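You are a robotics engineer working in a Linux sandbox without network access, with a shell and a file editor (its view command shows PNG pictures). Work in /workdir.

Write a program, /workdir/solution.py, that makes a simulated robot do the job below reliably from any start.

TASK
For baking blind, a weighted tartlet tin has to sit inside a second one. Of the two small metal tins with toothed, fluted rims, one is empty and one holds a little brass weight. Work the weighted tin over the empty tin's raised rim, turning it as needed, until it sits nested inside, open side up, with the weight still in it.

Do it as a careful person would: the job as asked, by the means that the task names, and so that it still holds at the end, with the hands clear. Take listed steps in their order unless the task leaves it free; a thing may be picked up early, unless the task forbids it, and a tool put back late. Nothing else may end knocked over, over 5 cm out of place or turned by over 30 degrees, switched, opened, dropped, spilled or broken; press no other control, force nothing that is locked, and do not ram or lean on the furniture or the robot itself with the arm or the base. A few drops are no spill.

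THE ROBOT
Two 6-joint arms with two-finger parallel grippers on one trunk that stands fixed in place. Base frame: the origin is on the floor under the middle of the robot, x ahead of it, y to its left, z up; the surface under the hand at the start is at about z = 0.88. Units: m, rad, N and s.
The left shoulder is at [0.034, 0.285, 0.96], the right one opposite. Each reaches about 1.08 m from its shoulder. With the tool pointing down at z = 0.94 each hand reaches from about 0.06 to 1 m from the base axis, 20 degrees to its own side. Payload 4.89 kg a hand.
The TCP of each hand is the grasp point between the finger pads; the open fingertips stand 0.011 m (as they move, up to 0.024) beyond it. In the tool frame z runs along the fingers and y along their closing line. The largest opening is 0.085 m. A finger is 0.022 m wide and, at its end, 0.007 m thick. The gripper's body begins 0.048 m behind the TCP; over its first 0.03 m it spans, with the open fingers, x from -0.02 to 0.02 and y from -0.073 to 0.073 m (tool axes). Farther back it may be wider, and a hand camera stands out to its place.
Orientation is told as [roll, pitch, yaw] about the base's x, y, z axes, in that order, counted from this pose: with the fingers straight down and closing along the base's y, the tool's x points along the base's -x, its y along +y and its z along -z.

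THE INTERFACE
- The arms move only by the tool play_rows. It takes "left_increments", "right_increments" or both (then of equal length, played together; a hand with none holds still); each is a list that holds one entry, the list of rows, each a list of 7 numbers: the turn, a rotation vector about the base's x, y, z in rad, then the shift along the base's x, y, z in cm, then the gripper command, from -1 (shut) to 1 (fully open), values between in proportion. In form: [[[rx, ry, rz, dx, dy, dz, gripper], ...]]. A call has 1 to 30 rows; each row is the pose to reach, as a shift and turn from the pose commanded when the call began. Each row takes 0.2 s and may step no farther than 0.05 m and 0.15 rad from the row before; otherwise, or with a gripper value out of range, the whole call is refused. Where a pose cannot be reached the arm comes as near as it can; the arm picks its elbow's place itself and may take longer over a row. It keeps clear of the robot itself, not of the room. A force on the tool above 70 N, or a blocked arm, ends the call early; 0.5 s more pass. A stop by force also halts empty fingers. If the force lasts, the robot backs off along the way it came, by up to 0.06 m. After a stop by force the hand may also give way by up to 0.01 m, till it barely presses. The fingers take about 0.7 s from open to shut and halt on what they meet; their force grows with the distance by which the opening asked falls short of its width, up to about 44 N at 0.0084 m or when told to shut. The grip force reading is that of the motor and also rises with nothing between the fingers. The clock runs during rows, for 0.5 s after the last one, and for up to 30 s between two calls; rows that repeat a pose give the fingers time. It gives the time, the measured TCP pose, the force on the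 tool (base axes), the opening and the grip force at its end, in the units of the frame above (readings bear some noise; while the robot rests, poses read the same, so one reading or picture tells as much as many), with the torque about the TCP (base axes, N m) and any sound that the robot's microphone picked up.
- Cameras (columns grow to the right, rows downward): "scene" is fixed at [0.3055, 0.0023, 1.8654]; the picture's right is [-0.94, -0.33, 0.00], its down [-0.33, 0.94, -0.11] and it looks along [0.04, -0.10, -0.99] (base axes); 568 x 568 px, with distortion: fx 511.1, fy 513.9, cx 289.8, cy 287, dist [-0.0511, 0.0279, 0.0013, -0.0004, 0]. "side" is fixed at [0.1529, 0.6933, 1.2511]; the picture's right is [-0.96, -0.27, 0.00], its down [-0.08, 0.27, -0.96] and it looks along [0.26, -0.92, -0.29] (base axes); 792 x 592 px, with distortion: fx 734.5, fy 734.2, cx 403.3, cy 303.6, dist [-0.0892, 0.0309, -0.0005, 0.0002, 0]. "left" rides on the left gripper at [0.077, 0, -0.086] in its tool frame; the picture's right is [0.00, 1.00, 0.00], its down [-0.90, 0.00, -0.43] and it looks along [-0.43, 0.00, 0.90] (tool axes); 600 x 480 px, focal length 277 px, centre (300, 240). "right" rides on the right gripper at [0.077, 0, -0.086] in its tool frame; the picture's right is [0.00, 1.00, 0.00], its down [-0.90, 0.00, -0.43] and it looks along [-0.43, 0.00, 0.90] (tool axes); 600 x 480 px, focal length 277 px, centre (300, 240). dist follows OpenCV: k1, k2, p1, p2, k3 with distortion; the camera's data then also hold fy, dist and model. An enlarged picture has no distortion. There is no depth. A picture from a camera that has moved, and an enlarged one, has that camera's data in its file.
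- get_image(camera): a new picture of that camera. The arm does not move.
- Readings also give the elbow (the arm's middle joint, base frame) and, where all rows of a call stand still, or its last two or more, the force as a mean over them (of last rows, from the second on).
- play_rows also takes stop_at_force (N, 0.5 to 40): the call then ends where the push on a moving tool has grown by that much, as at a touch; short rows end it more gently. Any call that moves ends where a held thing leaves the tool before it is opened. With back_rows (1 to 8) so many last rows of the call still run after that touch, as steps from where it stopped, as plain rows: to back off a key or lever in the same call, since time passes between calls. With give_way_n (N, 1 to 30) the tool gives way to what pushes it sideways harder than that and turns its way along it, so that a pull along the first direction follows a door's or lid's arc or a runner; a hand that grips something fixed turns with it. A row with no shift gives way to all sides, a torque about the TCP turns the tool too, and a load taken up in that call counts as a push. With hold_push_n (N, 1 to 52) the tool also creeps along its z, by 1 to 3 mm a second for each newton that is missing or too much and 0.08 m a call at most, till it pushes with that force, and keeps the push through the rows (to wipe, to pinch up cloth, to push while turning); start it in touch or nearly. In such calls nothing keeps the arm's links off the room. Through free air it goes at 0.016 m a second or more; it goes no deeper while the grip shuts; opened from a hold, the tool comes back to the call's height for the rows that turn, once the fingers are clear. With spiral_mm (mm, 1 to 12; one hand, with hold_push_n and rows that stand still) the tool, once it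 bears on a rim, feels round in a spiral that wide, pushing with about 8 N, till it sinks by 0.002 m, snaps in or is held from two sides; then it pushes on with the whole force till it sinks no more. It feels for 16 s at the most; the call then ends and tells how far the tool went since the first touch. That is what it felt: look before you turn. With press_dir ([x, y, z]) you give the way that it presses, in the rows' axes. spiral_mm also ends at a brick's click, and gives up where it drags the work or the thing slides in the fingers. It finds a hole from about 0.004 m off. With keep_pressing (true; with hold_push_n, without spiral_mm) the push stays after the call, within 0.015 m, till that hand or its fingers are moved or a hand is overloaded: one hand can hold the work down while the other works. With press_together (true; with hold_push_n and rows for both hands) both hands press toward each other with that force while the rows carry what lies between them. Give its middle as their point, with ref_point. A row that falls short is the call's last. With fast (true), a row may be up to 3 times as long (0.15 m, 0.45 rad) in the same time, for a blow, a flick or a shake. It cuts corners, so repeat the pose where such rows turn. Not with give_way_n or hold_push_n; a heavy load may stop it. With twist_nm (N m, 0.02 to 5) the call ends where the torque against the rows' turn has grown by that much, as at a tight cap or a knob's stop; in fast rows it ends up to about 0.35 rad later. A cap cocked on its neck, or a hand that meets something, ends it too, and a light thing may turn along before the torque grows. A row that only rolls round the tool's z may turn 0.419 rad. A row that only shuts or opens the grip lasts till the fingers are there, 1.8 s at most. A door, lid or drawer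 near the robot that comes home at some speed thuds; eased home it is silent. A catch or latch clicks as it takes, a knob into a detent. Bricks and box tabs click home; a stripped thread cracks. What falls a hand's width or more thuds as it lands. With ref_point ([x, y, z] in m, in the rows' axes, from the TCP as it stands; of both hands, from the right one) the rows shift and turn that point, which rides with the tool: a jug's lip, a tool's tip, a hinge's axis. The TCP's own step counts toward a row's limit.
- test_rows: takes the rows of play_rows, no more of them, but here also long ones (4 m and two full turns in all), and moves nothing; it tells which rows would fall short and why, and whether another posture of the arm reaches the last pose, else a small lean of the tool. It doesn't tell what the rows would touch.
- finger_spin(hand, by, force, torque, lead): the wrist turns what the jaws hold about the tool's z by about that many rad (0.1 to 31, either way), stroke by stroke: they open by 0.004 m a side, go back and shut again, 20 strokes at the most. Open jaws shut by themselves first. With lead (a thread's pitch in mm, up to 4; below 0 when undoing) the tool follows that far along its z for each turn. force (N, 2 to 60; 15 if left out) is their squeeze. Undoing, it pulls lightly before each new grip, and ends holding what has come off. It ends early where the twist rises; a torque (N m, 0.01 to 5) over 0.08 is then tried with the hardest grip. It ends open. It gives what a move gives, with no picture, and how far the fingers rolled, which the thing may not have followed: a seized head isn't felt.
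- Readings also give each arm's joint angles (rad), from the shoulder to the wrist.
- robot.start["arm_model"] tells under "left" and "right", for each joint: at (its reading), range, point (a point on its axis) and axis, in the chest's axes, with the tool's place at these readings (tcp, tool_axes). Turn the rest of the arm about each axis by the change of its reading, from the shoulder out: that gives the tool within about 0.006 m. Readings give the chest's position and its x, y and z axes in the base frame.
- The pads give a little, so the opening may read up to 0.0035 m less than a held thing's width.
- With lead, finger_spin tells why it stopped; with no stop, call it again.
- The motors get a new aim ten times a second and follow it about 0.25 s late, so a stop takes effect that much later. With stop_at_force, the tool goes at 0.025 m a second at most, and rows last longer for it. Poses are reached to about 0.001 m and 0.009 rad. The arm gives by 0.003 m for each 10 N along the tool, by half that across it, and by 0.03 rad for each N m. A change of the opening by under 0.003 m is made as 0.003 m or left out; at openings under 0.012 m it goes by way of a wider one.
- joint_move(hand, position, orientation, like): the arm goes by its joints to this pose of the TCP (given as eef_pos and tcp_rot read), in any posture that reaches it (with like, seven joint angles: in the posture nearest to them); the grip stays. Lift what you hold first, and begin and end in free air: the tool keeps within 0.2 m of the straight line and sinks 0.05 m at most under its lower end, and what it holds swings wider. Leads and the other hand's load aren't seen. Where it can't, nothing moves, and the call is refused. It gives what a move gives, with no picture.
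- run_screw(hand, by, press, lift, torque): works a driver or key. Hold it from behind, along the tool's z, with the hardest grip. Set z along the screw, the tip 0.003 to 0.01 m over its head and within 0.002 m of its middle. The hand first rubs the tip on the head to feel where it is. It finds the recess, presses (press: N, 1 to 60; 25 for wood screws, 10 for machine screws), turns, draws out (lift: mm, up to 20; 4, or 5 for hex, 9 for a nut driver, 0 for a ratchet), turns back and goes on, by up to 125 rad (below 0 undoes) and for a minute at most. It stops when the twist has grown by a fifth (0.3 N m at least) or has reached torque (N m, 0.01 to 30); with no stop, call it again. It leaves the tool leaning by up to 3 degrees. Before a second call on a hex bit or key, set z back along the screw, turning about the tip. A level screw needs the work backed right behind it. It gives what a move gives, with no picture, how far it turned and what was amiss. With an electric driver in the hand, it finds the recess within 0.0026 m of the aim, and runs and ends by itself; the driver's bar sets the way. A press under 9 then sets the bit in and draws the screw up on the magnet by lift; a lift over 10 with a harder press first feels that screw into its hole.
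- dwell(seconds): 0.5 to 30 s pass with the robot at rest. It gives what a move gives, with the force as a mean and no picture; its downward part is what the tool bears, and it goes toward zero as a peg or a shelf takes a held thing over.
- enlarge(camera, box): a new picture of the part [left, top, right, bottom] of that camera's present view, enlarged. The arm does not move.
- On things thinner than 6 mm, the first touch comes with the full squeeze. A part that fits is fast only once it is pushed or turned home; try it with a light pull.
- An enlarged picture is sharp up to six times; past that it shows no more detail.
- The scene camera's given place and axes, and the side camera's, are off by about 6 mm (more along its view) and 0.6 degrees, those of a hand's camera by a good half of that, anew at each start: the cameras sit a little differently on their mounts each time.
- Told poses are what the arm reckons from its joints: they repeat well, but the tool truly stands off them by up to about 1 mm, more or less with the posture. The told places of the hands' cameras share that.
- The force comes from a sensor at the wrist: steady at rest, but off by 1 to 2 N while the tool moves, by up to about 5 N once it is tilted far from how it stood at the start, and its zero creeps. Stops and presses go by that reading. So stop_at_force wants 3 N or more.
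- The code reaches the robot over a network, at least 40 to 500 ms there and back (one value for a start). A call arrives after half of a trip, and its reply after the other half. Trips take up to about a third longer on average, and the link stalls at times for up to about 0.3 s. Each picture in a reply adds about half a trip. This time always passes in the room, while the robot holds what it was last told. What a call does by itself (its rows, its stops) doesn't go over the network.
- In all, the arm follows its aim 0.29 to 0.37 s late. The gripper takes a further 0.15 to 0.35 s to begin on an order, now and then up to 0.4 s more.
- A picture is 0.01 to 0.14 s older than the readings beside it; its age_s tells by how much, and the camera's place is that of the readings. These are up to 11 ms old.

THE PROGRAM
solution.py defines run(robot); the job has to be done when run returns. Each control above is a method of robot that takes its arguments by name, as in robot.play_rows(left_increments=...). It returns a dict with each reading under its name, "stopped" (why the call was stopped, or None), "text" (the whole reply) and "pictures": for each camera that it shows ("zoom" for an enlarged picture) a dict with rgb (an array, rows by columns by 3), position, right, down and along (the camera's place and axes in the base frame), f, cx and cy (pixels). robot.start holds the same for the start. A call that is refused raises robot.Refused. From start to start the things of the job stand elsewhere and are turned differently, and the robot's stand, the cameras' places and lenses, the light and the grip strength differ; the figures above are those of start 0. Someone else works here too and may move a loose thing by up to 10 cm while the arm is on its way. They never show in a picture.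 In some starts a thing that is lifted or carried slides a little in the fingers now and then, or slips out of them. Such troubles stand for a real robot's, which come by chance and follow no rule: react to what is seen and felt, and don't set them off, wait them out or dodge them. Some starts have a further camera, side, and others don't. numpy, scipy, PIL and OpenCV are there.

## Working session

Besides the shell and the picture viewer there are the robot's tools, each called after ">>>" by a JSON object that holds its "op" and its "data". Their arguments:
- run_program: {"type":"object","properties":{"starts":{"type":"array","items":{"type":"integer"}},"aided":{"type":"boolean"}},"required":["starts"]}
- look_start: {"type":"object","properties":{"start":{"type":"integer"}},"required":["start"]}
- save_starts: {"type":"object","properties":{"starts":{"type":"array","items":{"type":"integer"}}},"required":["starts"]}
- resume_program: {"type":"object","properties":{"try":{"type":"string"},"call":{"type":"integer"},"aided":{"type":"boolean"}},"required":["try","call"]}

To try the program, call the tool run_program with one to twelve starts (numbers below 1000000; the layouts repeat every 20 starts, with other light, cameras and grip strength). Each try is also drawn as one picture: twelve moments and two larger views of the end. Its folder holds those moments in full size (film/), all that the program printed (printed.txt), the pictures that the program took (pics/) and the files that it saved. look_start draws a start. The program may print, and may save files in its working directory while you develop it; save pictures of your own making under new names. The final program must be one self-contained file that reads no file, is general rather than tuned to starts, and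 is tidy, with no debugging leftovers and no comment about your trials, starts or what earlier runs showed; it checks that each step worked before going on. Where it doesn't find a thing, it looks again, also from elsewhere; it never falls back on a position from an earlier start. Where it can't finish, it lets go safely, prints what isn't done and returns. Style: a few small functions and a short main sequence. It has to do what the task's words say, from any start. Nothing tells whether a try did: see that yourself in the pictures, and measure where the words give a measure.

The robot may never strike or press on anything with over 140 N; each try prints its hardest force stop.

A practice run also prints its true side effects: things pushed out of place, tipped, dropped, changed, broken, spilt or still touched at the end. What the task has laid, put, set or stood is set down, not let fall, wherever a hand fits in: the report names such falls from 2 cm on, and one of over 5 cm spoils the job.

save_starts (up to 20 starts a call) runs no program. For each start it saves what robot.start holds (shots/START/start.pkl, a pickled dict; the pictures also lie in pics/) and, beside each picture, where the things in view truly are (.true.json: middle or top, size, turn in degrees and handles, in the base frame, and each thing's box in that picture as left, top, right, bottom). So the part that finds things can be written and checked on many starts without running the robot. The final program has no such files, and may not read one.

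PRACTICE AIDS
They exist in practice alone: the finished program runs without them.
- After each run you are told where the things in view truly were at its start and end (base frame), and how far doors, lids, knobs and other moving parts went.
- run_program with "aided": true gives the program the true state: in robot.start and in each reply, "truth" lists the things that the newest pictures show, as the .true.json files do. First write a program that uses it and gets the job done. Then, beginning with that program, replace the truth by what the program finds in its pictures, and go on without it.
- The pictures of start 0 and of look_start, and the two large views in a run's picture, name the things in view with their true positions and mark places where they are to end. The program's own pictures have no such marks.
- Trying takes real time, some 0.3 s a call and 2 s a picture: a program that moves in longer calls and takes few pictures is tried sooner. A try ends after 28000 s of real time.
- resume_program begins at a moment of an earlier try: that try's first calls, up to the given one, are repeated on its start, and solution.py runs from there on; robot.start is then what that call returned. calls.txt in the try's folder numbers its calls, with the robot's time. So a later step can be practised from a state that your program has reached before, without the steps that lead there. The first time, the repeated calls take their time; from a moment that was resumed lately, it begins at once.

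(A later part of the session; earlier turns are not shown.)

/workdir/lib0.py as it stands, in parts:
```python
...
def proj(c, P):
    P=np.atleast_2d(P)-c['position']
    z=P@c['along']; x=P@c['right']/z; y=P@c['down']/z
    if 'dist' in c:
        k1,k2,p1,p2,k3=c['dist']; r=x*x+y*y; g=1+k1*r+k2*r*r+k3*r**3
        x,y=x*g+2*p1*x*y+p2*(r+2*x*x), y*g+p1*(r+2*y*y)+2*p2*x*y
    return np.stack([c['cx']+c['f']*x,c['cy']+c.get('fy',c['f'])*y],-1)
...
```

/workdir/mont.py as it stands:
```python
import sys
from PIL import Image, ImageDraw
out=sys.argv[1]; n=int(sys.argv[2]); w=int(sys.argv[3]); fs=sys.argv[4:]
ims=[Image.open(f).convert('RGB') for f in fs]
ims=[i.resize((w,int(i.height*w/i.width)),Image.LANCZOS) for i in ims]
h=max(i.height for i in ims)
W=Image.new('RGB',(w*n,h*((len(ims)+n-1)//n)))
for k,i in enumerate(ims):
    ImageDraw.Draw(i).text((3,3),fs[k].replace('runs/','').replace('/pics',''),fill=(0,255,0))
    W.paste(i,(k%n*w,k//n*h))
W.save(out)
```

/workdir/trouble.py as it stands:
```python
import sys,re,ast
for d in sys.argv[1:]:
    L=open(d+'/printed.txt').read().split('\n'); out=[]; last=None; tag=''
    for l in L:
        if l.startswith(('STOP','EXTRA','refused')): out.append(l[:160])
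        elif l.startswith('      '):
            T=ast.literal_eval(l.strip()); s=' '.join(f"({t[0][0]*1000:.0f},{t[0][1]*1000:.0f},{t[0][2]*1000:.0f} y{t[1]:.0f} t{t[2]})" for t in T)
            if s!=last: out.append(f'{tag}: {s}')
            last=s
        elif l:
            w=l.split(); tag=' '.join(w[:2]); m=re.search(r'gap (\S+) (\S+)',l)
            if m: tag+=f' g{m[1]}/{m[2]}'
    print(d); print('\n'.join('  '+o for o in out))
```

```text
truly, at the start (base frame, m): fluted tartlet tin middle [0.35, 0.1, 0.889], turned 120.0 degrees; fluted tartlet tin middle [0.429, -0.115, 0.889], turned 167.0 degrees; pudding basin middle [0.58, -0.19, 0.908], turned 90.0 degrees; onion middle [0.586, -0.034, 0.91], turned 90.0 degrees; lettuce leaf middle [0.588, 0.289, 0.912], turned 145.0 degrees; lettuce leaf middle [0.608, 0.299, 0.905], turned 120.0 degrees; five hundred gram weight middle [0.75, -0.22, 0.906], turned -90.0 degrees; salad bowl middle [0.61, 0.3, 0.91], turned 90.0 degrees; two hundred gram weight middle [0.75, -0.158, 0.899], turned -90.0 degrees; apple middle [0.583, 0.094, 0.909], turned 91.0 degrees; lettuce leaf middle [0.61, 0.3, 0.893], turned 90.0 degrees; hundred gram weight middle [0.75, -0.096, 0.895], turned -90.0 degrees; dial middle [0.57, -0.45, 0.928], turned to 0.0 degrees (shut 0.0, open 355.0); fifty gram weight middle [0.75, -0.034, 0.892], turned -90.0 degrees; kitchen timer middle [0.57, -0.45, 0.897], turned -90.0 degrees; twenty gram weight middle [0.35, 0.1, 0.893], turned 90.0 degrees
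truly, at the end (base frame, m): fluted tartlet tin middle [0.429, -0.115, 0.9], turned 107.0 degrees; fluted tartlet tin middle [0.429, -0.115, 0.889], turned 167.0 degrees; pudding basin middle [0.58, -0.19, 0.908], turned 90.0 degrees; twenty gram weight middle [0.429, -0.115, 0.904], turned 77.0 degrees; onion middle [0.586, -0.034, 0.91], turned 90.0 degrees; lettuce leaf middle [0.588, 0.289, 0.912], turned 145.0 degrees; lettuce leaf middle [0.608, 0.299, 0.905], turned 120.0 degrees; five hundred gram weight middle [0.75, -0.22, 0.906], turned -90.0 degrees; salad bowl middle [0.61, 0.3, 0.91], turned 90.0 degrees; two hundred gram weight middle [0.75, -0.158, 0.899], turned -90.0 degrees; apple middle [0.583, 0.094, 0.909], turned 91.0 degrees; lettuce leaf middle [0.61, 0.3, 0.893], turned 90.0 degrees; hundred gram weight middle [0.75, -0.096, 0.895], turned -90.0 degrees; dial middle [0.57, -0.45, 0.928], turned to 0.0 degrees (shut 0.0, open 355.0); fifty gram weight middle [0.75, -0.034, 0.892], turned -90.0 degrees; kitchen timer middle [0.57, -0.45, 0.897], turned -90.0 degrees
truly, parts that move: dial turns from 0 (shut) to 355 (open) degrees: 0 at the start, 0 to 0 on the way, 0 at the end; churn crank turns from 0 (shut) to 360 (open) degrees: -0.1 at the start, -0.1 to -0.1 on the way, -0.1 at the end
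, ([0.429, -0.115, 0.889], 167.0, 0, [0.88, 0.898]), ([0.429, -0.115, 0.92], 77.0, 0, [0.911, 0.929])]
SNAP scenehover None
      [([0.429, -0.115, 0.915], 107.0, 0, [0.906, 0.924]), ([0.429, -0.115, 0.889], 167.0, 0, [0.88, 0.898]), ([0.429, -0.115, 0.92], 77.0, 0, [0.911, 0.929])]
fix 18.9 [0.4292, -0.115, 0.9316] [0.003, -0.002, -0.227] F [-0.2, 0.0, -0.7] [-0.02, -0.02, 0.01] gap 0.0568 27.1  []
      [([0.429, -0.115, 0.912], 107.0, 0, [0.903, 0.921]), ([0.429, -0.115, 0.889], 167.0, 0, [0.88, 0.898]), ([0.429, -0.115, 0.916], 77.0, 0, [0.907, 0.925])]
lower 22.9 [0.4293, -0.1151, 0.9188] [0.003, -0.002, -0.227] F [-0.2, -0.1, -0.3] [0.03, -0.05, 0.0] gap 0.0568 26.7 stopped in row 17  []
      [([0.429, -0.115, 0.9], 107.0, 0, [0.891, 0.909]), ([0.429, -0.115, 0.889], 167.0, 0, [0.88, 0.898]), ([0.429, -0.115, 0.904], 77.0, 0, [0.895, 0.913])]
open 24.3 [0.4292, -0.1151, 0.9188] [0.003, 0.0, -0.227] F [-0.2, -0.2, -0.2] [0.03, -0.02, 0.01] gap 0.0743 0.1  []
      [([0.429, -0.115, 0.9], 107.0, 0, [0.891, 0.909]), ([0.429, -0.115, 0.889], 167.0, 0, [0.88, 0.898]), ([0.429, -0.115, 0.904], 77.0, 0, [0.895, 0.913])]
up 25.3 [0.4288, -0.1152, 0.9534] [0.003, -0.002, -0.227] F [-0.1, 0.0, -0.4] [-0.01, -0.02, -0.01] gap 0.0743 0.1  []
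      [([0.429, -0.115, 0.9], 107.0, 0, [0.891, 0.909]), ([0.429, -0.115, 0.889], 167.0, 0, [0.88, 0.898]), ([0.429, -0.115, 0.904], 77.0, 0, [0.895, 0.913])]
SNAP final None
      [([0.429, -0.115, 0.9], 107.0, 0, [0.891, 0.909]), ([0.429, -0.115, 0.889], 167.0, 0, [0.88, 0.898]), ([0.429, -0.115, 0.904], 77.0, 0, [0.895, 0.913])]
up 27.3 [0.4289, -0.1151, 1.0342] [0.003, -0.002, -0.227] F [-0.4, 0.4, -0.6] [-0.07, -0.05, 0.0] gap 0.0743 0.1  []
      [([0.429, -0.115, 0.9], 107.0, 0, [0.891, 0.909]), ([0.429, -0.115, 0.889], 167.0, 0, [0.88, 0.898]), ([0.429, -0.115, 0.904], 77.0, 0, [0.895, 0.913])]
SNAP finalhigh None
      [([0.429, -0.115, 0.9], 107.0, 0, [0.891, 0.909]), ([0.429, -0.115, 0.889], 167.0, 0, [0.88, 0.898]), ([0.429, -0.115, 0.904], 77.0, 0, [0.895, 0.913])]
home 29.7 [0.5309, -0.1787, 1.1495] [-0.002, -0.002, 0.0] F [-0.3, 0.1, -0.9] [-0.02, -0.04, 0.0] gap 0.0743 0.1  []
      [([0.429, -0.115, 0.9], 107.0, 0, [0.891, 0.909]), ([0.429, -0.115, 0.889], 167.0, 0, [0.88, 0.898]), ([0.429, -0.115, 0.904], 77.0, 0, [0.895, 0.913])]
SNAP sceneend None
      [([0.429, -0.115, 0.9], 107.0, 0, [0.891, 0.909]), ([0.429, -0.115, 0.889], 167.0, 0, [0.88, 0.898]), ([0.429, -0.115, 0.904], 77.0, 0, [0.895, 0.913])]

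start 9: the program ran to its end; ended at 31 s after 33 calls; force stops 0; side effects: none; picture: runs/008_start9/film.png
truly, at the start (base frame, m): fluted tartlet tin middle [0.35, 0.15, 0.889], turned 120.0 degrees; fluted tartlet tin middle [0.327, -0.021, 0.889], turned -50.0 degrees; pudding basin middle [0.58, -0.14, 0.908], turned 90.0 degrees; lettuce leaf middle [0.588, 0.339, 0.912], turned 145.0 degrees; onion middle [0.586, 0.016, 0.91], turned 90.0 degrees; lettuce leaf middle [0.608, 0.349, 0.905], turned 120.0 degrees; apple middle [0.583, 0.144, 0.909], turned 91.0 degrees; salad bowl middle [0.61, 0.35, 0.91], turned 90.0 degrees; lettuce leaf middle [0.61, 0.35, 0.893], turned 90.0 degrees; twenty gram weight middle [0.35, 0.15, 0.893], turned 90.0 degrees; sponge middle [0.515, 0.52, 0.895]; two hundred gram weight middle [0.75, -0.108, 0.899], turned -90.0 degrees; dial middle [0.57, -0.4, 0.928], turned to 0.0 degrees (shut 0.0, open 355.0); five hundred gram weight middle [0.75, -0.17, 0.906], turned -90.0 degrees; hundred gram weight middle [0.75, -0.046, 0.895], turned -90.0 degrees; fifty gram weight middle [0.75, 0.016, 0.892], turned -90.0 degrees
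truly, at the end (base frame, m): fluted tartlet tin middle [0.327, -0.02, 0.9], turned 130.0 degrees; fluted tartlet tin middle [0.327, -0.02, 0.889], turned -50.0 degrees; pudding basin middle [0.58, -0.14, 0.908], turned 90.0 degrees; lettuce leaf middle [0.588, 0.339, 0.912], turned 145.0 degrees; twenty gram weight middle [0.327, -0.02, 0.904], turned 100.0 degrees; onion middle [0.586, 0.016, 0.91], turned 90.0 degrees; lettuce leaf middle [0.608, 0.349, 0.905], turned 120.0 degrees; apple middle [0.583, 0.144, 0.909], turned 91.0 degrees; salad bowl middle [0.61, 0.35, 0.91], turned 90.0 degrees; lettuce leaf middle [0.61, 0.35, 0.893], turned 90.0 degrees; sponge middle [0.515, 0.52, 0.895]; two hundred gram weight middle [0.75, -0.108, 0.899], turned -90.0 degrees; dial middle [0.57, -0.4, 0.928], turned to 0.0 degrees (shut 0.0, open 355.0); five hundred gram weight middle [0.75, -0.17, 0.906], turned -90.0 degrees; hundred gram weight middle [0.75, -0.046, 0.895], turned -90.0 degrees; fifty gram weight middle [0.75, 0.016, 0.892], turned -90.0 degrees
truly, parts that move: dial turns from 0 (shut) to 355 (open) degrees: 0 at the start, 0 to 0 on the way, 0 at the end
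0.022, 0.915], 130.0, 0, [0.906, 0.924]), ([0.327, -0.021, 0.889], -50.0, 0, [0.88, 0.898]), ([0.327, -0.022, 0.919], 100.0, 0, [0.91, 0.928])]
SNAP scenehover None
      [([0.327, -0.022, 0.915], 130.0, 0, [0.906, 0.924]), ([0.327, -0.021, 0.889], -50.0, 0, [0.88, 0.898]), ([0.327, -0.021, 0.919], 100.0, 0, [0.91, 0.928])]
fix 18.3 [0.3268, -0.0202, 0.9315] [-0.003, 0.002, 0.178] F [0.1, 0.1, -0.1] [-0.02, 0.04, 0.01] gap 0.0568 22.7  []
      [([0.327, -0.021, 0.913], 130.0, 0, [0.904, 0.922]), ([0.327, -0.021, 0.889], -50.0, 0, [0.88, 0.898]), ([0.327, -0.02, 0.917], 100.0, 0, [0.908, 0.926])]
lower 22.3 [0.3269, -0.0199, 0.9184] [-0.003, 0.002, 0.178] F [0.2, 0.3, 0.3] [-0.05, 0.01, 0.01] gap 0.0568 22.6 stopped in row 17  []
      [([0.327, -0.02, 0.9], 130.0, 0, [0.891, 0.909]), ([0.327, -0.02, 0.889], -50.0, 0, [0.88, 0.898]), ([0.327, -0.02, 0.904], 100.0, 0, [0.895, 0.913])]
open 23.7 [0.3269, -0.0199, 0.9184] [-0.003, 0.002, 0.178] F [0.2, 0.0, 0.3] [0.0, 0.03, 0.02] gap 0.0748 0.2  []
      [([0.327, -0.02, 0.9], 130.0, 0, [0.891, 0.909]), ([0.327, -0.02, 0.889], -50.0, 0, [0.88, 0.898]), ([0.327, -0.02, 0.904], 100.0, 0, [0.895, 0.913])]
up 24.7 [0.327, -0.02, 0.9533] [-0.003, 0.002, 0.176] F [0.5, 0.2, -0.7] [-0.03, 0.09, 0.02] gap 0.0748 0.0  []
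      [([0.327, -0.02, 0.9], 130.0, 0, [0.891, 0.909]), ([0.327, -0.02, 0.889], -50.0, 0, [0.88, 0.898]), ([0.327, -0.02, 0.904], 100.0, 0, [0.895, 0.913])]
SNAP final None
      [([0.327, -0.02, 0.9], 130.0, 0, [0.891, 0.909]), ([0.327, -0.02, 0.889], -50.0, 0, [0.88, 0.898]), ([0.327, -0.02, 0.904], 100.0, 0, [0.895, 0.913])]
up 26.6 [0.3269, -0.0198, 1.0338] [-0.003, 0.002, 0.178] F [0.5, 0.1, -0.4] [-0.01, 0.08, 0.0] gap 0.0748 0.1  []
      [([0.327, -0.02, 0.9], 130.0, 0, [0.891, 0.909]), ([0.327, -0.02, 0.889], -50.0, 0, [0.88, 0.898]), ([0.327, -0.02, 0.904], 100.0, 0, [0.895, 0.913])]
SNAP finalhigh None
      [([0.327, -0.02, 0.9], 130.0, 0, [0.891, 0.909]), ([0.327, -0.02, 0.889], -50.0, 0, [0.88, 0.898]), ([0.327, -0.02, 0.904], 100.0, 0, [0.895, 0.913])]
home 29.9 [0.4898, 0.2721, 1.2107] [0.0, 0.0, 0.002] F [-0.1, 0.0, 0.3] [0.0, -0.01, 0.0] gap 0.0748 0.1  []
      [([0.327, -0.02, 0.9], 130.0, 0, [0.891, 0.909]), ([0.327, -0.02, 0.889], -50.0, 0, [0.88, 0.898]), ([0.327, -0.02, 0.904], 100.0, 0, [0.895, 0.913])]
SNAP sceneend None
      [([0.327, -0.02, 0.9], 130.0, 0, [0.891, 0.909]), ([0.327, -0.02, 0.889], -50.0, 0, [0.88, 0.898]), ([0.327, -0.02, 0.904], 100.0, 0, [0.895, 0.913])]

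start 10: the program ran to its end; ended at 25 s after 33 calls; force stops 0; side effects: none; picture: runs/008_start10/film.png
truly, at the start (base frame, m): fluted tartlet tin middle [0.35, 0.1, 0.889], turned 120.0 degrees; fluted tartlet tin middle [0.414, 0.0, 0.889], turned -153.0 degrees; lettuce leaf middle [0.588, 0.29, 0.912], turned 145.0 degrees; lettuce leaf middle [0.608, 0.3, 0.905], turned 120.0 degrees; salad bowl middle [0.61, 0.3, 0.91], turned 90.0 degrees; onion middle [0.586, -0.034, 0.91], turned 90.0 degrees; lettuce leaf middle [0.61, 0.3, 0.893], turned 90.0 degrees; pudding basin middle [0.58, -0.19, 0.908], turned 90.0 degrees; apple middle [0.583, 0.094, 0.909], turned 91.0 degrees; sponge middle [0.515, 0.47, 0.895]; twenty gram weight middle [0.35, 0.1, 0.893], turned 90.0 degrees; churn crank middle [0.649, 0.571, 0.99], turned to -0.1 degrees (shut 0.0, open 360.0); hundred gram weight middle [0.75, -0.096, 0.895], turned -90.0 degrees; two hundred gram weight middle [0.75, -0.158, 0.899], turned -90.0 degrees; fifty gram weight middle [0.75, -0.034, 0.892], turned -90.0 degrees; five hundred gram weight middle [0.75, -0.22, 0.906], turned -90.0 degrees
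truly, at the end (base frame, m): fluted tartlet tin middle [0.414, 0.0, 0.9], turned 147.0 degrees; fluted tartlet tin middle [0.414, 0.0, 0.889], turned -153.0 degrees; lettuce leaf middle [0.588, 0.29, 0.912], turned 145.0 degrees; lettuce leaf middle [0.608, 0.3, 0.905], turned 120.0 degrees; twenty gram weight middle [0.414, 0.0, 0.904], turned 117.0 degrees; salad bowl middle [0.61, 0.3, 0.91], turned 90.0 degrees; onion middle [0.586, -0.034, 0.91], turned 90.0 degrees; lettuce leaf middle [0.61, 0.3, 0.893], turned 90.0 degrees; pudding basin middle [0.58, -0.19, 0.908], turned 90.0 degrees; apple middle [0.583, 0.094, 0.909], turned 91.0 degrees; sponge middle [0.515, 0.47, 0.895]; churn crank middle [0.649, 0.571, 0.99], turned to -0.1 degrees (shut 0.0, open 360.0); hundred gram weight middle [0.75, -0.096, 0.895], turned -90.0 degrees; two hundred gram weight middle [0.75, -0.158, 0.899], turned -90.0 degrees; fifty gram weight middle [0.75, -0.034, 0.892], turned -90.0 degrees; five hundred gram weight middle [0.75, -0.22, 0.906], turned -90.0 degrees
truly, parts that move: churn crank turns from 0 (shut) to 360 (open) degrees: -0.1 at the start, -0.1 to -0.1 on the way, -0.1 at the end
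], 117.0, 0, [0.91, 0.928])]
SNAP hover None
      [([0.414, 0.0, 0.915], 147.0, 0, [0.906, 0.924]), ([0.414, 0.0, 0.889], -153.0, 0, [0.88, 0.898]), ([0.414, 0.0, 0.919], 117.0, 0, [0.91, 0.928])]
SNAP scenehover None
      [([0.414, 0.0, 0.915], 147.0, 0, [0.906, 0.924]), ([0.414, 0.0, 0.889], -153.0, 0, [0.88, 0.898]), ([0.414, 0.0, 0.919], 117.0, 0, [0.91, 0.928])]
fix 14.2 [0.4139, -0.0001, 0.9312] [0.0, 0.004, 0.467] F [-0.2, 0.2, -0.1] [-0.05, -0.02, 0.02] gap 0.0567 19.6  []
      [([0.414, 0.0, 0.912], 147.0, 0, [0.903, 0.921]), ([0.414, 0.0, 0.889], -153.0, 0, [0.88, 0.898]), ([0.414, 0.0, 0.916], 117.0, 0, [0.907, 0.925])]
lower 18.0 [0.4143, -0.0003, 0.9189] [0.0, 0.004, 0.467] F [-0.1, 0.2, 0.7] [0.0, -0.02, 0.0] gap 0.0567 20.9 stopped in row 16  []
      [([0.414, 0.0, 0.9], 147.0, 0, [0.891, 0.909]), ([0.414, 0.0, 0.889], -153.0, 0, [0.88, 0.898]), ([0.414, 0.0, 0.904], 117.0, 0, [0.895, 0.913])]
open 19.5 [0.4143, -0.0004, 0.9189] [0.0, 0.004, 0.467] F [0.2, 0.0, 0.3] [-0.01, 0.04, 0.01] gap 0.0747 0.0  []
      [([0.414, 0.0, 0.9], 147.0, 0, [0.891, 0.909]), ([0.414, 0.0, 0.889], -153.0, 0, [0.88, 0.898]), ([0.414, 0.0, 0.904], 117.0, 0, [0.895, 0.913])]
up 20.4 [0.4142, 0.0, 0.9537] [-0.002, 0.004, 0.467] F [0.0, -0.4, -0.8] [0.04, -0.01, 0.0] gap 0.0747 0.0  []
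      [([0.414, 0.0, 0.9], 147.0, 0, [0.891, 0.909]), ([0.414, 0.0, 0.889], -153.0, 0, [0.88, 0.898]), ([0.414, 0.0, 0.904], 117.0, 0, [0.895, 0.913])]
SNAP final None
      [([0.414, 0.0, 0.9], 147.0, 0, [0.891, 0.909]), ([0.414, 0.0, 0.889], -153.0, 0, [0.88, 0.898]), ([0.414, 0.0, 0.904], 117.0, 0, [0.895, 0.913])]
up 21.6 [0.4144, -0.0003, 1.0342] [-0.002, 0.004, 0.467] F [-0.1, -0.3, -1.2] [0.02, -0.01, -0.01] gap 0.0747 0.0  []
      [([0.414, 0.0, 0.9], 147.0, 0, [0.891, 0.909]), ([0.414, 0.0, 0.889], -153.0, 0, [0.88, 0.898]), ([0.414, 0.0, 0.904], 117.0, 0, [0.895, 0.913])]
SNAP finalhigh None
      [([0.414, 0.0, 0.9], 147.0, 0, [0.891, 0.909]), ([0.414, 0.0, 0.889], -153.0, 0, [0.88, 0.898]), ([0.414, 0.0, 0.904], 117.0, 0, [0.895, 0.913])]
home 24.3 [0.4984, 0.2561, 1.2075] [-0.001, 0.002, 0.0] F [0.5, -1.0, -0.4] [0.13, 0.07, 0.0] gap 0.0747 0.0  []
      [([0.414, 0.0, 0.9], 147.0, 0, [0.891, 0.909]), ([0.414, 0.0, 0.889], -153.0, 0, [0.88, 0.898]), ([0.414, 0.0, 0.904], 117.0, 0, [0.895, 0.913])]
SNAP sceneend None
      [([0.414, 0.0, 0.9], 147.0, 0, [0.891, 0.909]), ([0.414, 0.0, 0.889], -153.0, 0, [0.88, 0.898]), ([0.414, 0.0, 0.904], 117.0, 0, [0.895, 0.913])]

start 14: the program ran to its end; ended at 40 s after 33 calls; force stops 0; side effects: none; picture: runs/008_start14/film.png
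truly, at the start (base frame, m): fluted tartlet tin middle [0.4, 0.15, 0.889], turned 120.0 degrees; fluted tartlet tin middle [0.472, -0.161, 0.889], turned 110.0 degrees; lettuce leaf middle [0.638, 0.339, 0.912], turned 145.0 degrees; lettuce leaf middle [0.658, 0.349, 0.905], turned 120.0 degrees; salad bowl middle [0.66, 0.35, 0.91], turned 90.0 degrees; lettuce leaf middle [0.66, 0.35, 0.893], turned 90.0 degrees; apple middle [0.633, 0.144, 0.909], turned 91.0 degrees; pudding basin middle [0.63, -0.14, 0.908], turned 90.0 degrees; sponge middle [0.565, 0.52, 0.895]; twenty gram weight middle [0.4, 0.15, 0.893], turned 90.0 degrees; dial middle [0.62, -0.4, 0.928], turned to 0.0 degrees (shut 0.0, open 355.0); onion middle [0.636, 0.016, 0.91], turned 90.0 degrees; kitchen timer middle [0.62, -0.4, 0.897], turned -90.0 degrees; five hundred gram weight middle [0.8, -0.17, 0.906], turned -90.0 degrees; churn crank middle [0.699, 0.621, 0.99], turned to -0.1 degrees (shut 0.0, open 360.0); two hundred gram weight middle [0.8, -0.108, 0.899], turned -90.0 degrees
truly, at the end (base frame, m): fluted tartlet tin middle [0.472, -0.161, 0.9], turned 110.0 degrees; fluted tartlet tin middle [0.472, -0.161, 0.889], turned 110.0 degrees; lettuce leaf middle [0.638, 0.339, 0.912], turned 145.0 degrees; lettuce leaf middle [0.658, 0.349, 0.905], turned 120.0 degrees; salad bowl middle [0.66, 0.35, 0.91], turned 90.0 degrees; lettuce leaf middle [0.66, 0.35, 0.893], turned 90.0 degrees; twenty gram weight middle [0.472, -0.162, 0.904], turned 80.0 degrees; apple middle [0.633, 0.144, 0.909], turned 91.0 degrees; pudding basin middle [0.63, -0.14, 0.908], turned 90.0 degrees; sponge middle [0.565, 0.52, 0.895]; dial middle [0.62, -0.4, 0.928], turned to 0.0 degrees (shut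 0.0, open 355.0); onion middle [0.636, 0.016, 0.91], turned 90.0 degrees; kitchen timer middle [0.62, -0.4, 0.897], turned -90.0 degrees; five hundred gram weight middle [0.8, -0.17, 0.906], turned -90.0 degrees; churn crank middle [0.699, 0.621, 0.99], turned to -0.1 degrees (shut 0.0, open 360.0); two hundred gram weight middle [0.8, -0.108, 0.899], turned -90.0 degrees
truly, parts that move: dial turns from 0 (shut) to 355 (open) degrees: 0 at the start, 0 to 0 on the way, 0 at the end; churn crank turns from 0 (shut) to 360 (open) degrees: -0.1 at the start, -0.1 to -0.1 on the way, -0.1 at the end; salad spinner lid turns from 0 (shut) to 100 (open) degrees: -0 at the start, -0 to -0 on the way, -0 at the end; spinner basket turns from 0 (shut) to 360 (open) degrees: -0 at the start, -0 to -0 on the way, -0 at the end
), ([0.472, -0.161, 0.889], 110.0, 0, [0.88, 0.898]), ([0.472, -0.161, 0.92], 80.0, 0, [0.911, 0.929])]
SNAP scenehover None
      [([0.472, -0.16, 0.916], 110.0, 0, [0.907, 0.925]), ([0.472, -0.161, 0.889], 110.0, 0, [0.88, 0.898]), ([0.472, -0.161, 0.92], 80.0, 0, [0.911, 0.929])]
fix 25.8 [0.4724, -0.1614, 0.9314] [-0.002, -0.002, -0.171] F [-1.3, 0.6, -1.5] [-0.09, -0.15, 0.0] gap 0.0567 18.1  []
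      [([0.473, -0.161, 0.912], 110.0, 0, [0.903, 0.921]), ([0.472, -0.161, 0.889], 110.0, 0, [0.88, 0.898]), ([0.472, -0.162, 0.916], 80.0, 0, [0.907, 0.925])]
lower 29.6 [0.4716, -0.1614, 0.9203] [-0.002, -0.002, -0.171] F [0.1, 0.2, 0.1] [-0.02, 0.03, 0.0] gap 0.0567 18.0 stopped in row 14  []
      [([0.472, -0.161, 0.901], 110.0, 0, [0.892, 0.91]), ([0.472, -0.161, 0.889], 110.0, 0, [0.88, 0.898]), ([0.472, -0.162, 0.905], 80.0, 0, [0.896, 0.914])]
open 31.4 [0.4716, -0.1614, 0.9204] [-0.002, -0.002, -0.171] F [-0.4, 0.3, 0.4] [-0.04, -0.04, 0.0] gap 0.0748 0.1  []
      [([0.472, -0.161, 0.9], 110.0, 2, [0.889, 0.91]), ([0.472, -0.161, 0.889], 110.0, 0, [0.88, 0.898]), ([0.472, -0.162, 0.904], 80.0, 2, [0.895, 0.913])]
up 32.6 [0.4717, -0.1614, 0.9561] [0.0, -0.003, -0.171] F [-0.3, 0.2, -0.6] [-0.02, -0.02, -0.01] gap 0.0748 0.1  []
      [([0.472, -0.161, 0.9], 110.0, 2, [0.889, 0.91]), ([0.472, -0.161, 0.889], 110.0, 0, [0.88, 0.898]), ([0.472, -0.162, 0.904], 80.0, 2, [0.895, 0.913])]
SNAP final None
      [([0.472, -0.161, 0.9], 110.0, 2, [0.889, 0.91]), ([0.472, -0.161, 0.889], 110.0, 0, [0.88, 0.898]), ([0.472, -0.162, 0.904], 80.0, 2, [0.895, 0.913])]
up 35.5 [0.4712, -0.1618, 1.0354] [-0.002, -0.002, -0.171] F [-0.8, -0.1, -0.3] [0.02, -0.09, -0.01] gap 0.0748 0.0  []
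      [([0.472, -0.161, 0.9], 110.0, 2, [0.889, 0.91]), ([0.472, -0.161, 0.889], 110.0, 0, [0.88, 0.898]), ([0.472, -0.162, 0.904], 80.0, 2, [0.895, 0.913])]
SNAP finalhigh None
      [([0.472, -0.161, 0.9], 110.0, 2, [0.889, 0.91]), ([0.472, -0.161, 0.889], 110.0, 0, [0.88, 0.898]), ([0.472, -0.162, 0.904], 80.0, 2, [0.895, 0.913])]
home 38.5 [0.5317, -0.1796, 1.1596] [-0.002, -0.001, 0.002] F [-0.9, 0.5, -0.4] [-0.06, -0.12, -0.01] gap 0.0748 0.1  []
      [([0.472, -0.161, 0.9], 110.0, 2, [0.889, 0.91]), ([0.472, -0.161, 0.889], 110.0, 0, [0.88, 0.898]), ([0.472, -0.162, 0.904], 80.0, 2, [0.895, 0.913])]
SNAP sceneend None
      [([0.472, -0.161, 0.9], 110.0, 2, [0.889, 0.91]), ([0.472, -0.161, 0.889], 110.0, 0, [0.88, 0.898]), ([0.472, -0.162, 0.904], 80.0, 2, [0.895, 0.913])]

start 17: the program ran to its end; ended at 33 s after 33 calls; force stops 0; side effects: none; picture: runs/008_start17/film.png
truly, at the start (base frame, m): fluted tartlet tin middle [0.813, 0.106, 0.889], turned 165.0 degrees; fluted tartlet tin middle [0.943, -0.124, 0.889], turned -34.0 degrees; sponge middle [0.668, 0.484, 0.895]
truly, at the end (base frame, m): fluted tartlet tin middle [0.943, -0.124, 0.9], turned 146.0 degrees; fluted tartlet tin middle [0.943, -0.124, 0.889], turned -34.0 degrees; sponge middle [0.668, 0.484, 0.895]
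truly, parts that move: dial turns from 0 (shut) to 355 (open) degrees: 0 at the start, 0 to 0 on the way, 0 at the end
 0.92], 116.0, 0, [0.911, 0.929])]
SNAP hover None
      [([0.943, -0.124, 0.916], 146.0, 0, [0.906, 0.925]), ([0.943, -0.124, 0.889], -34.0, 0, [0.88, 0.898]), ([0.943, -0.124, 0.92], 116.0, 0, [0.911, 0.929])]
SNAP scenehover None
      [([0.943, -0.124, 0.916], 146.0, 0, [0.906, 0.925]), ([0.943, -0.124, 0.889], -34.0, 0, [0.88, 0.898]), ([0.943, -0.124, 0.92], 116.0, 0, [0.911, 0.929])]
fix 20.1 [0.9381, -0.1265, 0.9337] [0.003, -0.525, 0.452] F [-0.1, 0.7, 1.6] [-0.15, 0.11, -0.03] gap 0.0573 24.9  []
      [([0.943, -0.124, 0.912], 146.0, 0, [0.903, 0.922]), ([0.943, -0.124, 0.889], -34.0, 0, [0.88, 0.898]), ([0.943, -0.124, 0.917], 116.0, 0, [0.908, 0.926])]
lower 24.3 [0.9382, -0.1263, 0.9209] [0.003, -0.525, 0.45] F [0.1, 0.9, 2.5] [-0.14, 0.09, -0.04] gap 0.0573 25.0 stopped in row 18  []
      [([0.943, -0.124, 0.9], 146.0, 0, [0.89, 0.909]), ([0.943, -0.124, 0.889], -34.0, 0, [0.88, 0.898]), ([0.943, -0.124, 0.904], 116.0, 0, [0.895, 0.913])]
open 25.9 [0.9381, -0.1263, 0.9209] [0.003, -0.525, 0.45] F [0.1, 0.6, 2.3] [-0.14, 0.15, -0.03] gap 0.0741 0.0  []
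      [([0.943, -0.124, 0.9], 146.0, 0, [0.89, 0.909]), ([0.943, -0.124, 0.889], -34.0, 0, [0.88, 0.898]), ([0.943, -0.124, 0.904], 116.0, 0, [0.895, 0.913])]
up 26.9 [0.9384, -0.1261, 0.9553] [0.003, -0.525, 0.45] F [-0.4, 0.8, 1.4] [-0.13, 0.02, -0.06] gap 0.0741 0.1  []
      [([0.943, -0.124, 0.9], 146.0, 0, [0.89, 0.909]), ([0.943, -0.124, 0.889], -34.0, 0, [0.88, 0.898]), ([0.943, -0.124, 0.904], 116.0, 0, [0.895, 0.913])]
SNAP final None
      [([0.943, -0.124, 0.9], 146.0, 0, [0.89, 0.909]), ([0.943, -0.124, 0.889], -34.0, 0, [0.88, 0.898]), ([0.943, -0.124, 0.904], 116.0, 0, [0.895, 0.913])]
up 28.5 [0.9388, -0.1261, 1.0354] [0.003, -0.525, 0.45] F [-0.2, 0.8, 1.4] [-0.14, 0.06, -0.06] gap 0.0741 0.1  []
      [([0.943, -0.124, 0.9], 146.0, 0, [0.89, 0.909]), ([0.943, -0.124, 0.889], -34.0, 0, [0.88, 0.898]), ([0.943, -0.124, 0.904], 116.0, 0, [0.895, 0.913])]
SNAP finalhigh None
      [([0.943, -0.124, 0.9], 146.0, 0, [0.89, 0.909]), ([0.943, -0.124, 0.889], -34.0, 0, [0.88, 0.898]), ([0.943, -0.124, 0.904], 116.0, 0, [0.895, 0.913])]
home 32.4 [0.5068, -0.2398, 1.2147] [-0.002, -0.003, -0.002] F [-0.4, 0.2, 0.2] [-0.02, -0.04, -0.01] gap 0.0741 0.0  []
      [([0.943, -0.124, 0.9], 146.0, 0, [0.89, 0.909]), ([0.943, -0.124, 0.889], -34.0, 0, [0.88, 0.898])]
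SNAP sceneend None
      [([0.943, -0.124, 0.9], 146.0, 0, [0.89, 0.909]), ([0.943, -0.124, 0.889], -34.0, 0, [0.88, 0.898])]
```

```bash
cd /workdir; python3 trouble.py runs/008_start5 | head -14 | cut -c1-260; grep -E "^(overW|pre|down)" runs/008_start5/printed.txt | head -3 | cut -c1-150; grep -h EXTRA runs/008_start*/printed.txt | cut -c1-250| sort | uniq -c | sort -rn | head -5; python3 mont.py v/m.png 3 420 runs/008_start5/film/0[2-4]*.png
```

```text
runs/008_start5
  SNAP scene: (400,100,889 y120 t0) (397,-142,889 y-175 t0) (400,100,893 y90 t0)
  grip 15.7 g0.0528/1.7: (399,78,889 y120 t0) (397,-142,889 y-175 t0) (400,66,893 y90 t0)
  lift 17.5 g0.0503/0.1: (399,78,889 y120 t0) (397,-142,889 y-175 t0) (400,67,893 y90 t0)
  grip 30.2 g0.0503/0.0: (399,66,889 y121 t0) (397,-142,889 y-175 t0) (400,55,893 y91 t0)
  grip 43.7 g0.0503/0.1: (400,54,889 y121 t0) (397,-142,889 y-175 t0) (401,43,893 y90 t0)
overW 8.4 [0.4, 0.0598, 0.9978] [-0.002, 0.002, 0.002] F [-0.4, -0.3, -0.2] [0.03, -0.08, 0.0] gap 0.0851 0.0  []
pre 11.0 [0.3999, 0.0592, 0.9426] [-0.002, 0.0, 0.002] F [-0.4, -0.6, -0.1] [0.09, -0.06, 0.0] gap 0.0851 0.1  []
down 13.9 [0.4004, 0.0603, 0.9108] [0.009, -0.002, 0.002] F [-0.6, 0.7, 6.4] [0.34, -0.02, 0.02] gap 0.0857 1.4  []
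```

View /workdir/v/m.png

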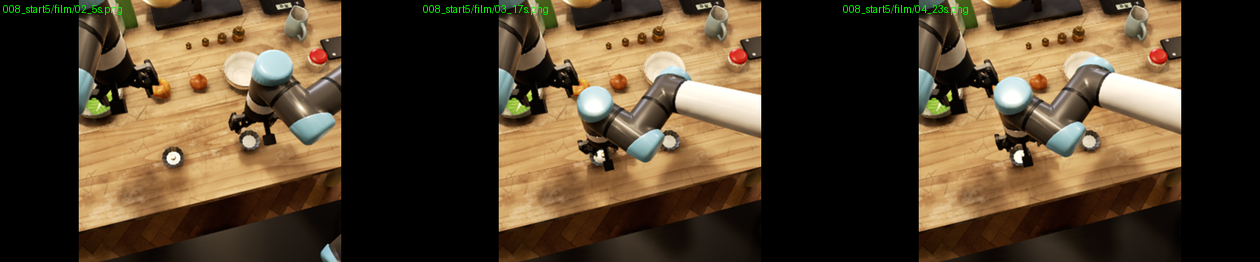

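```bash
cd /workdir; cat > viewlog.py <<'E'
import pickle,sys,numpy as np,cv2
rows=[]
for d in sys.argv[1:]:
    L=pickle.load(open(f'runs/{d}/log.pkl','rb'))
    ims=[]
    for tag,kind in (('overW','full'),('pre','zoom0'),('hover','full'),('hover','zoom0'),('final','zoom0')):
        c=[l for l in L if l[0]==tag and l[1]==kind][0][2]
        im=np.zeros((320,400,3),np.uint8); s=min(400/c['rgb'].shape[1],320/c['rgb'].shape[0]); r=cv2.resize(c['rgb'],None,fx=s,fy=s,interpolation=cv2.INTER_AREA)[:320,:400]; im[:r.shape[0],:r.shape[1]]=r
        ims.append(im)
    rows.append(np.hstack(ims))
cv2.imwrite('v/m.png',np.vstack(rows)[...,::-1])
E
python3 viewlog.py 008_start1 008_start14 008_start10
cat > prof.py <<'E'
import json,numpy as np,cv2
from lib0 import proj
from scipy.ndimage import map_coordinates,gaussian_filter
c=json.load(open('runs/002_start0/pics/025_zoom.json')); c={k:np.array(v) for k,v in c.items()}
im=cv2.imread('runs/002_start0/pics/025_zoom.png')[...,::-1].astype(float)
ch=gaussian_filter(np.log((im[...,0]+5)/(im[...,2]+5)),0.7)
cen=np.array([0.417,-0.137]); 
for it in range(3):
    a=np.radians(np.arange(0,360,0.5)); r=np.arange(0.028,0.037,0.00005)
    P=np.stack([cen[0]+np.outer(np.cos(a),r),cen[1]+np.outer(np.sin(a),r),np.full((len(a),len(r)),0.898)],-1)
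    uv=proj(c,P.reshape(-1,3)); pol=map_coordinates(ch,[uv[:,1],uv[:,0]],order=3).reshape(len(a),len(r))
    e=r[np.argmax(np.gradient(pol,axis=1),1)]
    cen+=2*np.array([np.mean(e*np.cos(a)),np.mean(e*np.sin(a))])
print(cen, np.round(np.median(e.reshape(12,60),0)*1000,2)[::2])
E
python3 prof.py
```

```text
[ 0.4195448  -0.13473183] [33.5  33.3  33.1  32.93 32.75 32.6  32.5  32.33 32.1  31.9  31.75 31.55
 31.43 31.28 31.2  31.33 31.48 31.63 31.8  31.98 32.15 32.4  32.55 32.7
 32.88 33.   33.23 33.38 33.58 33.68]
```

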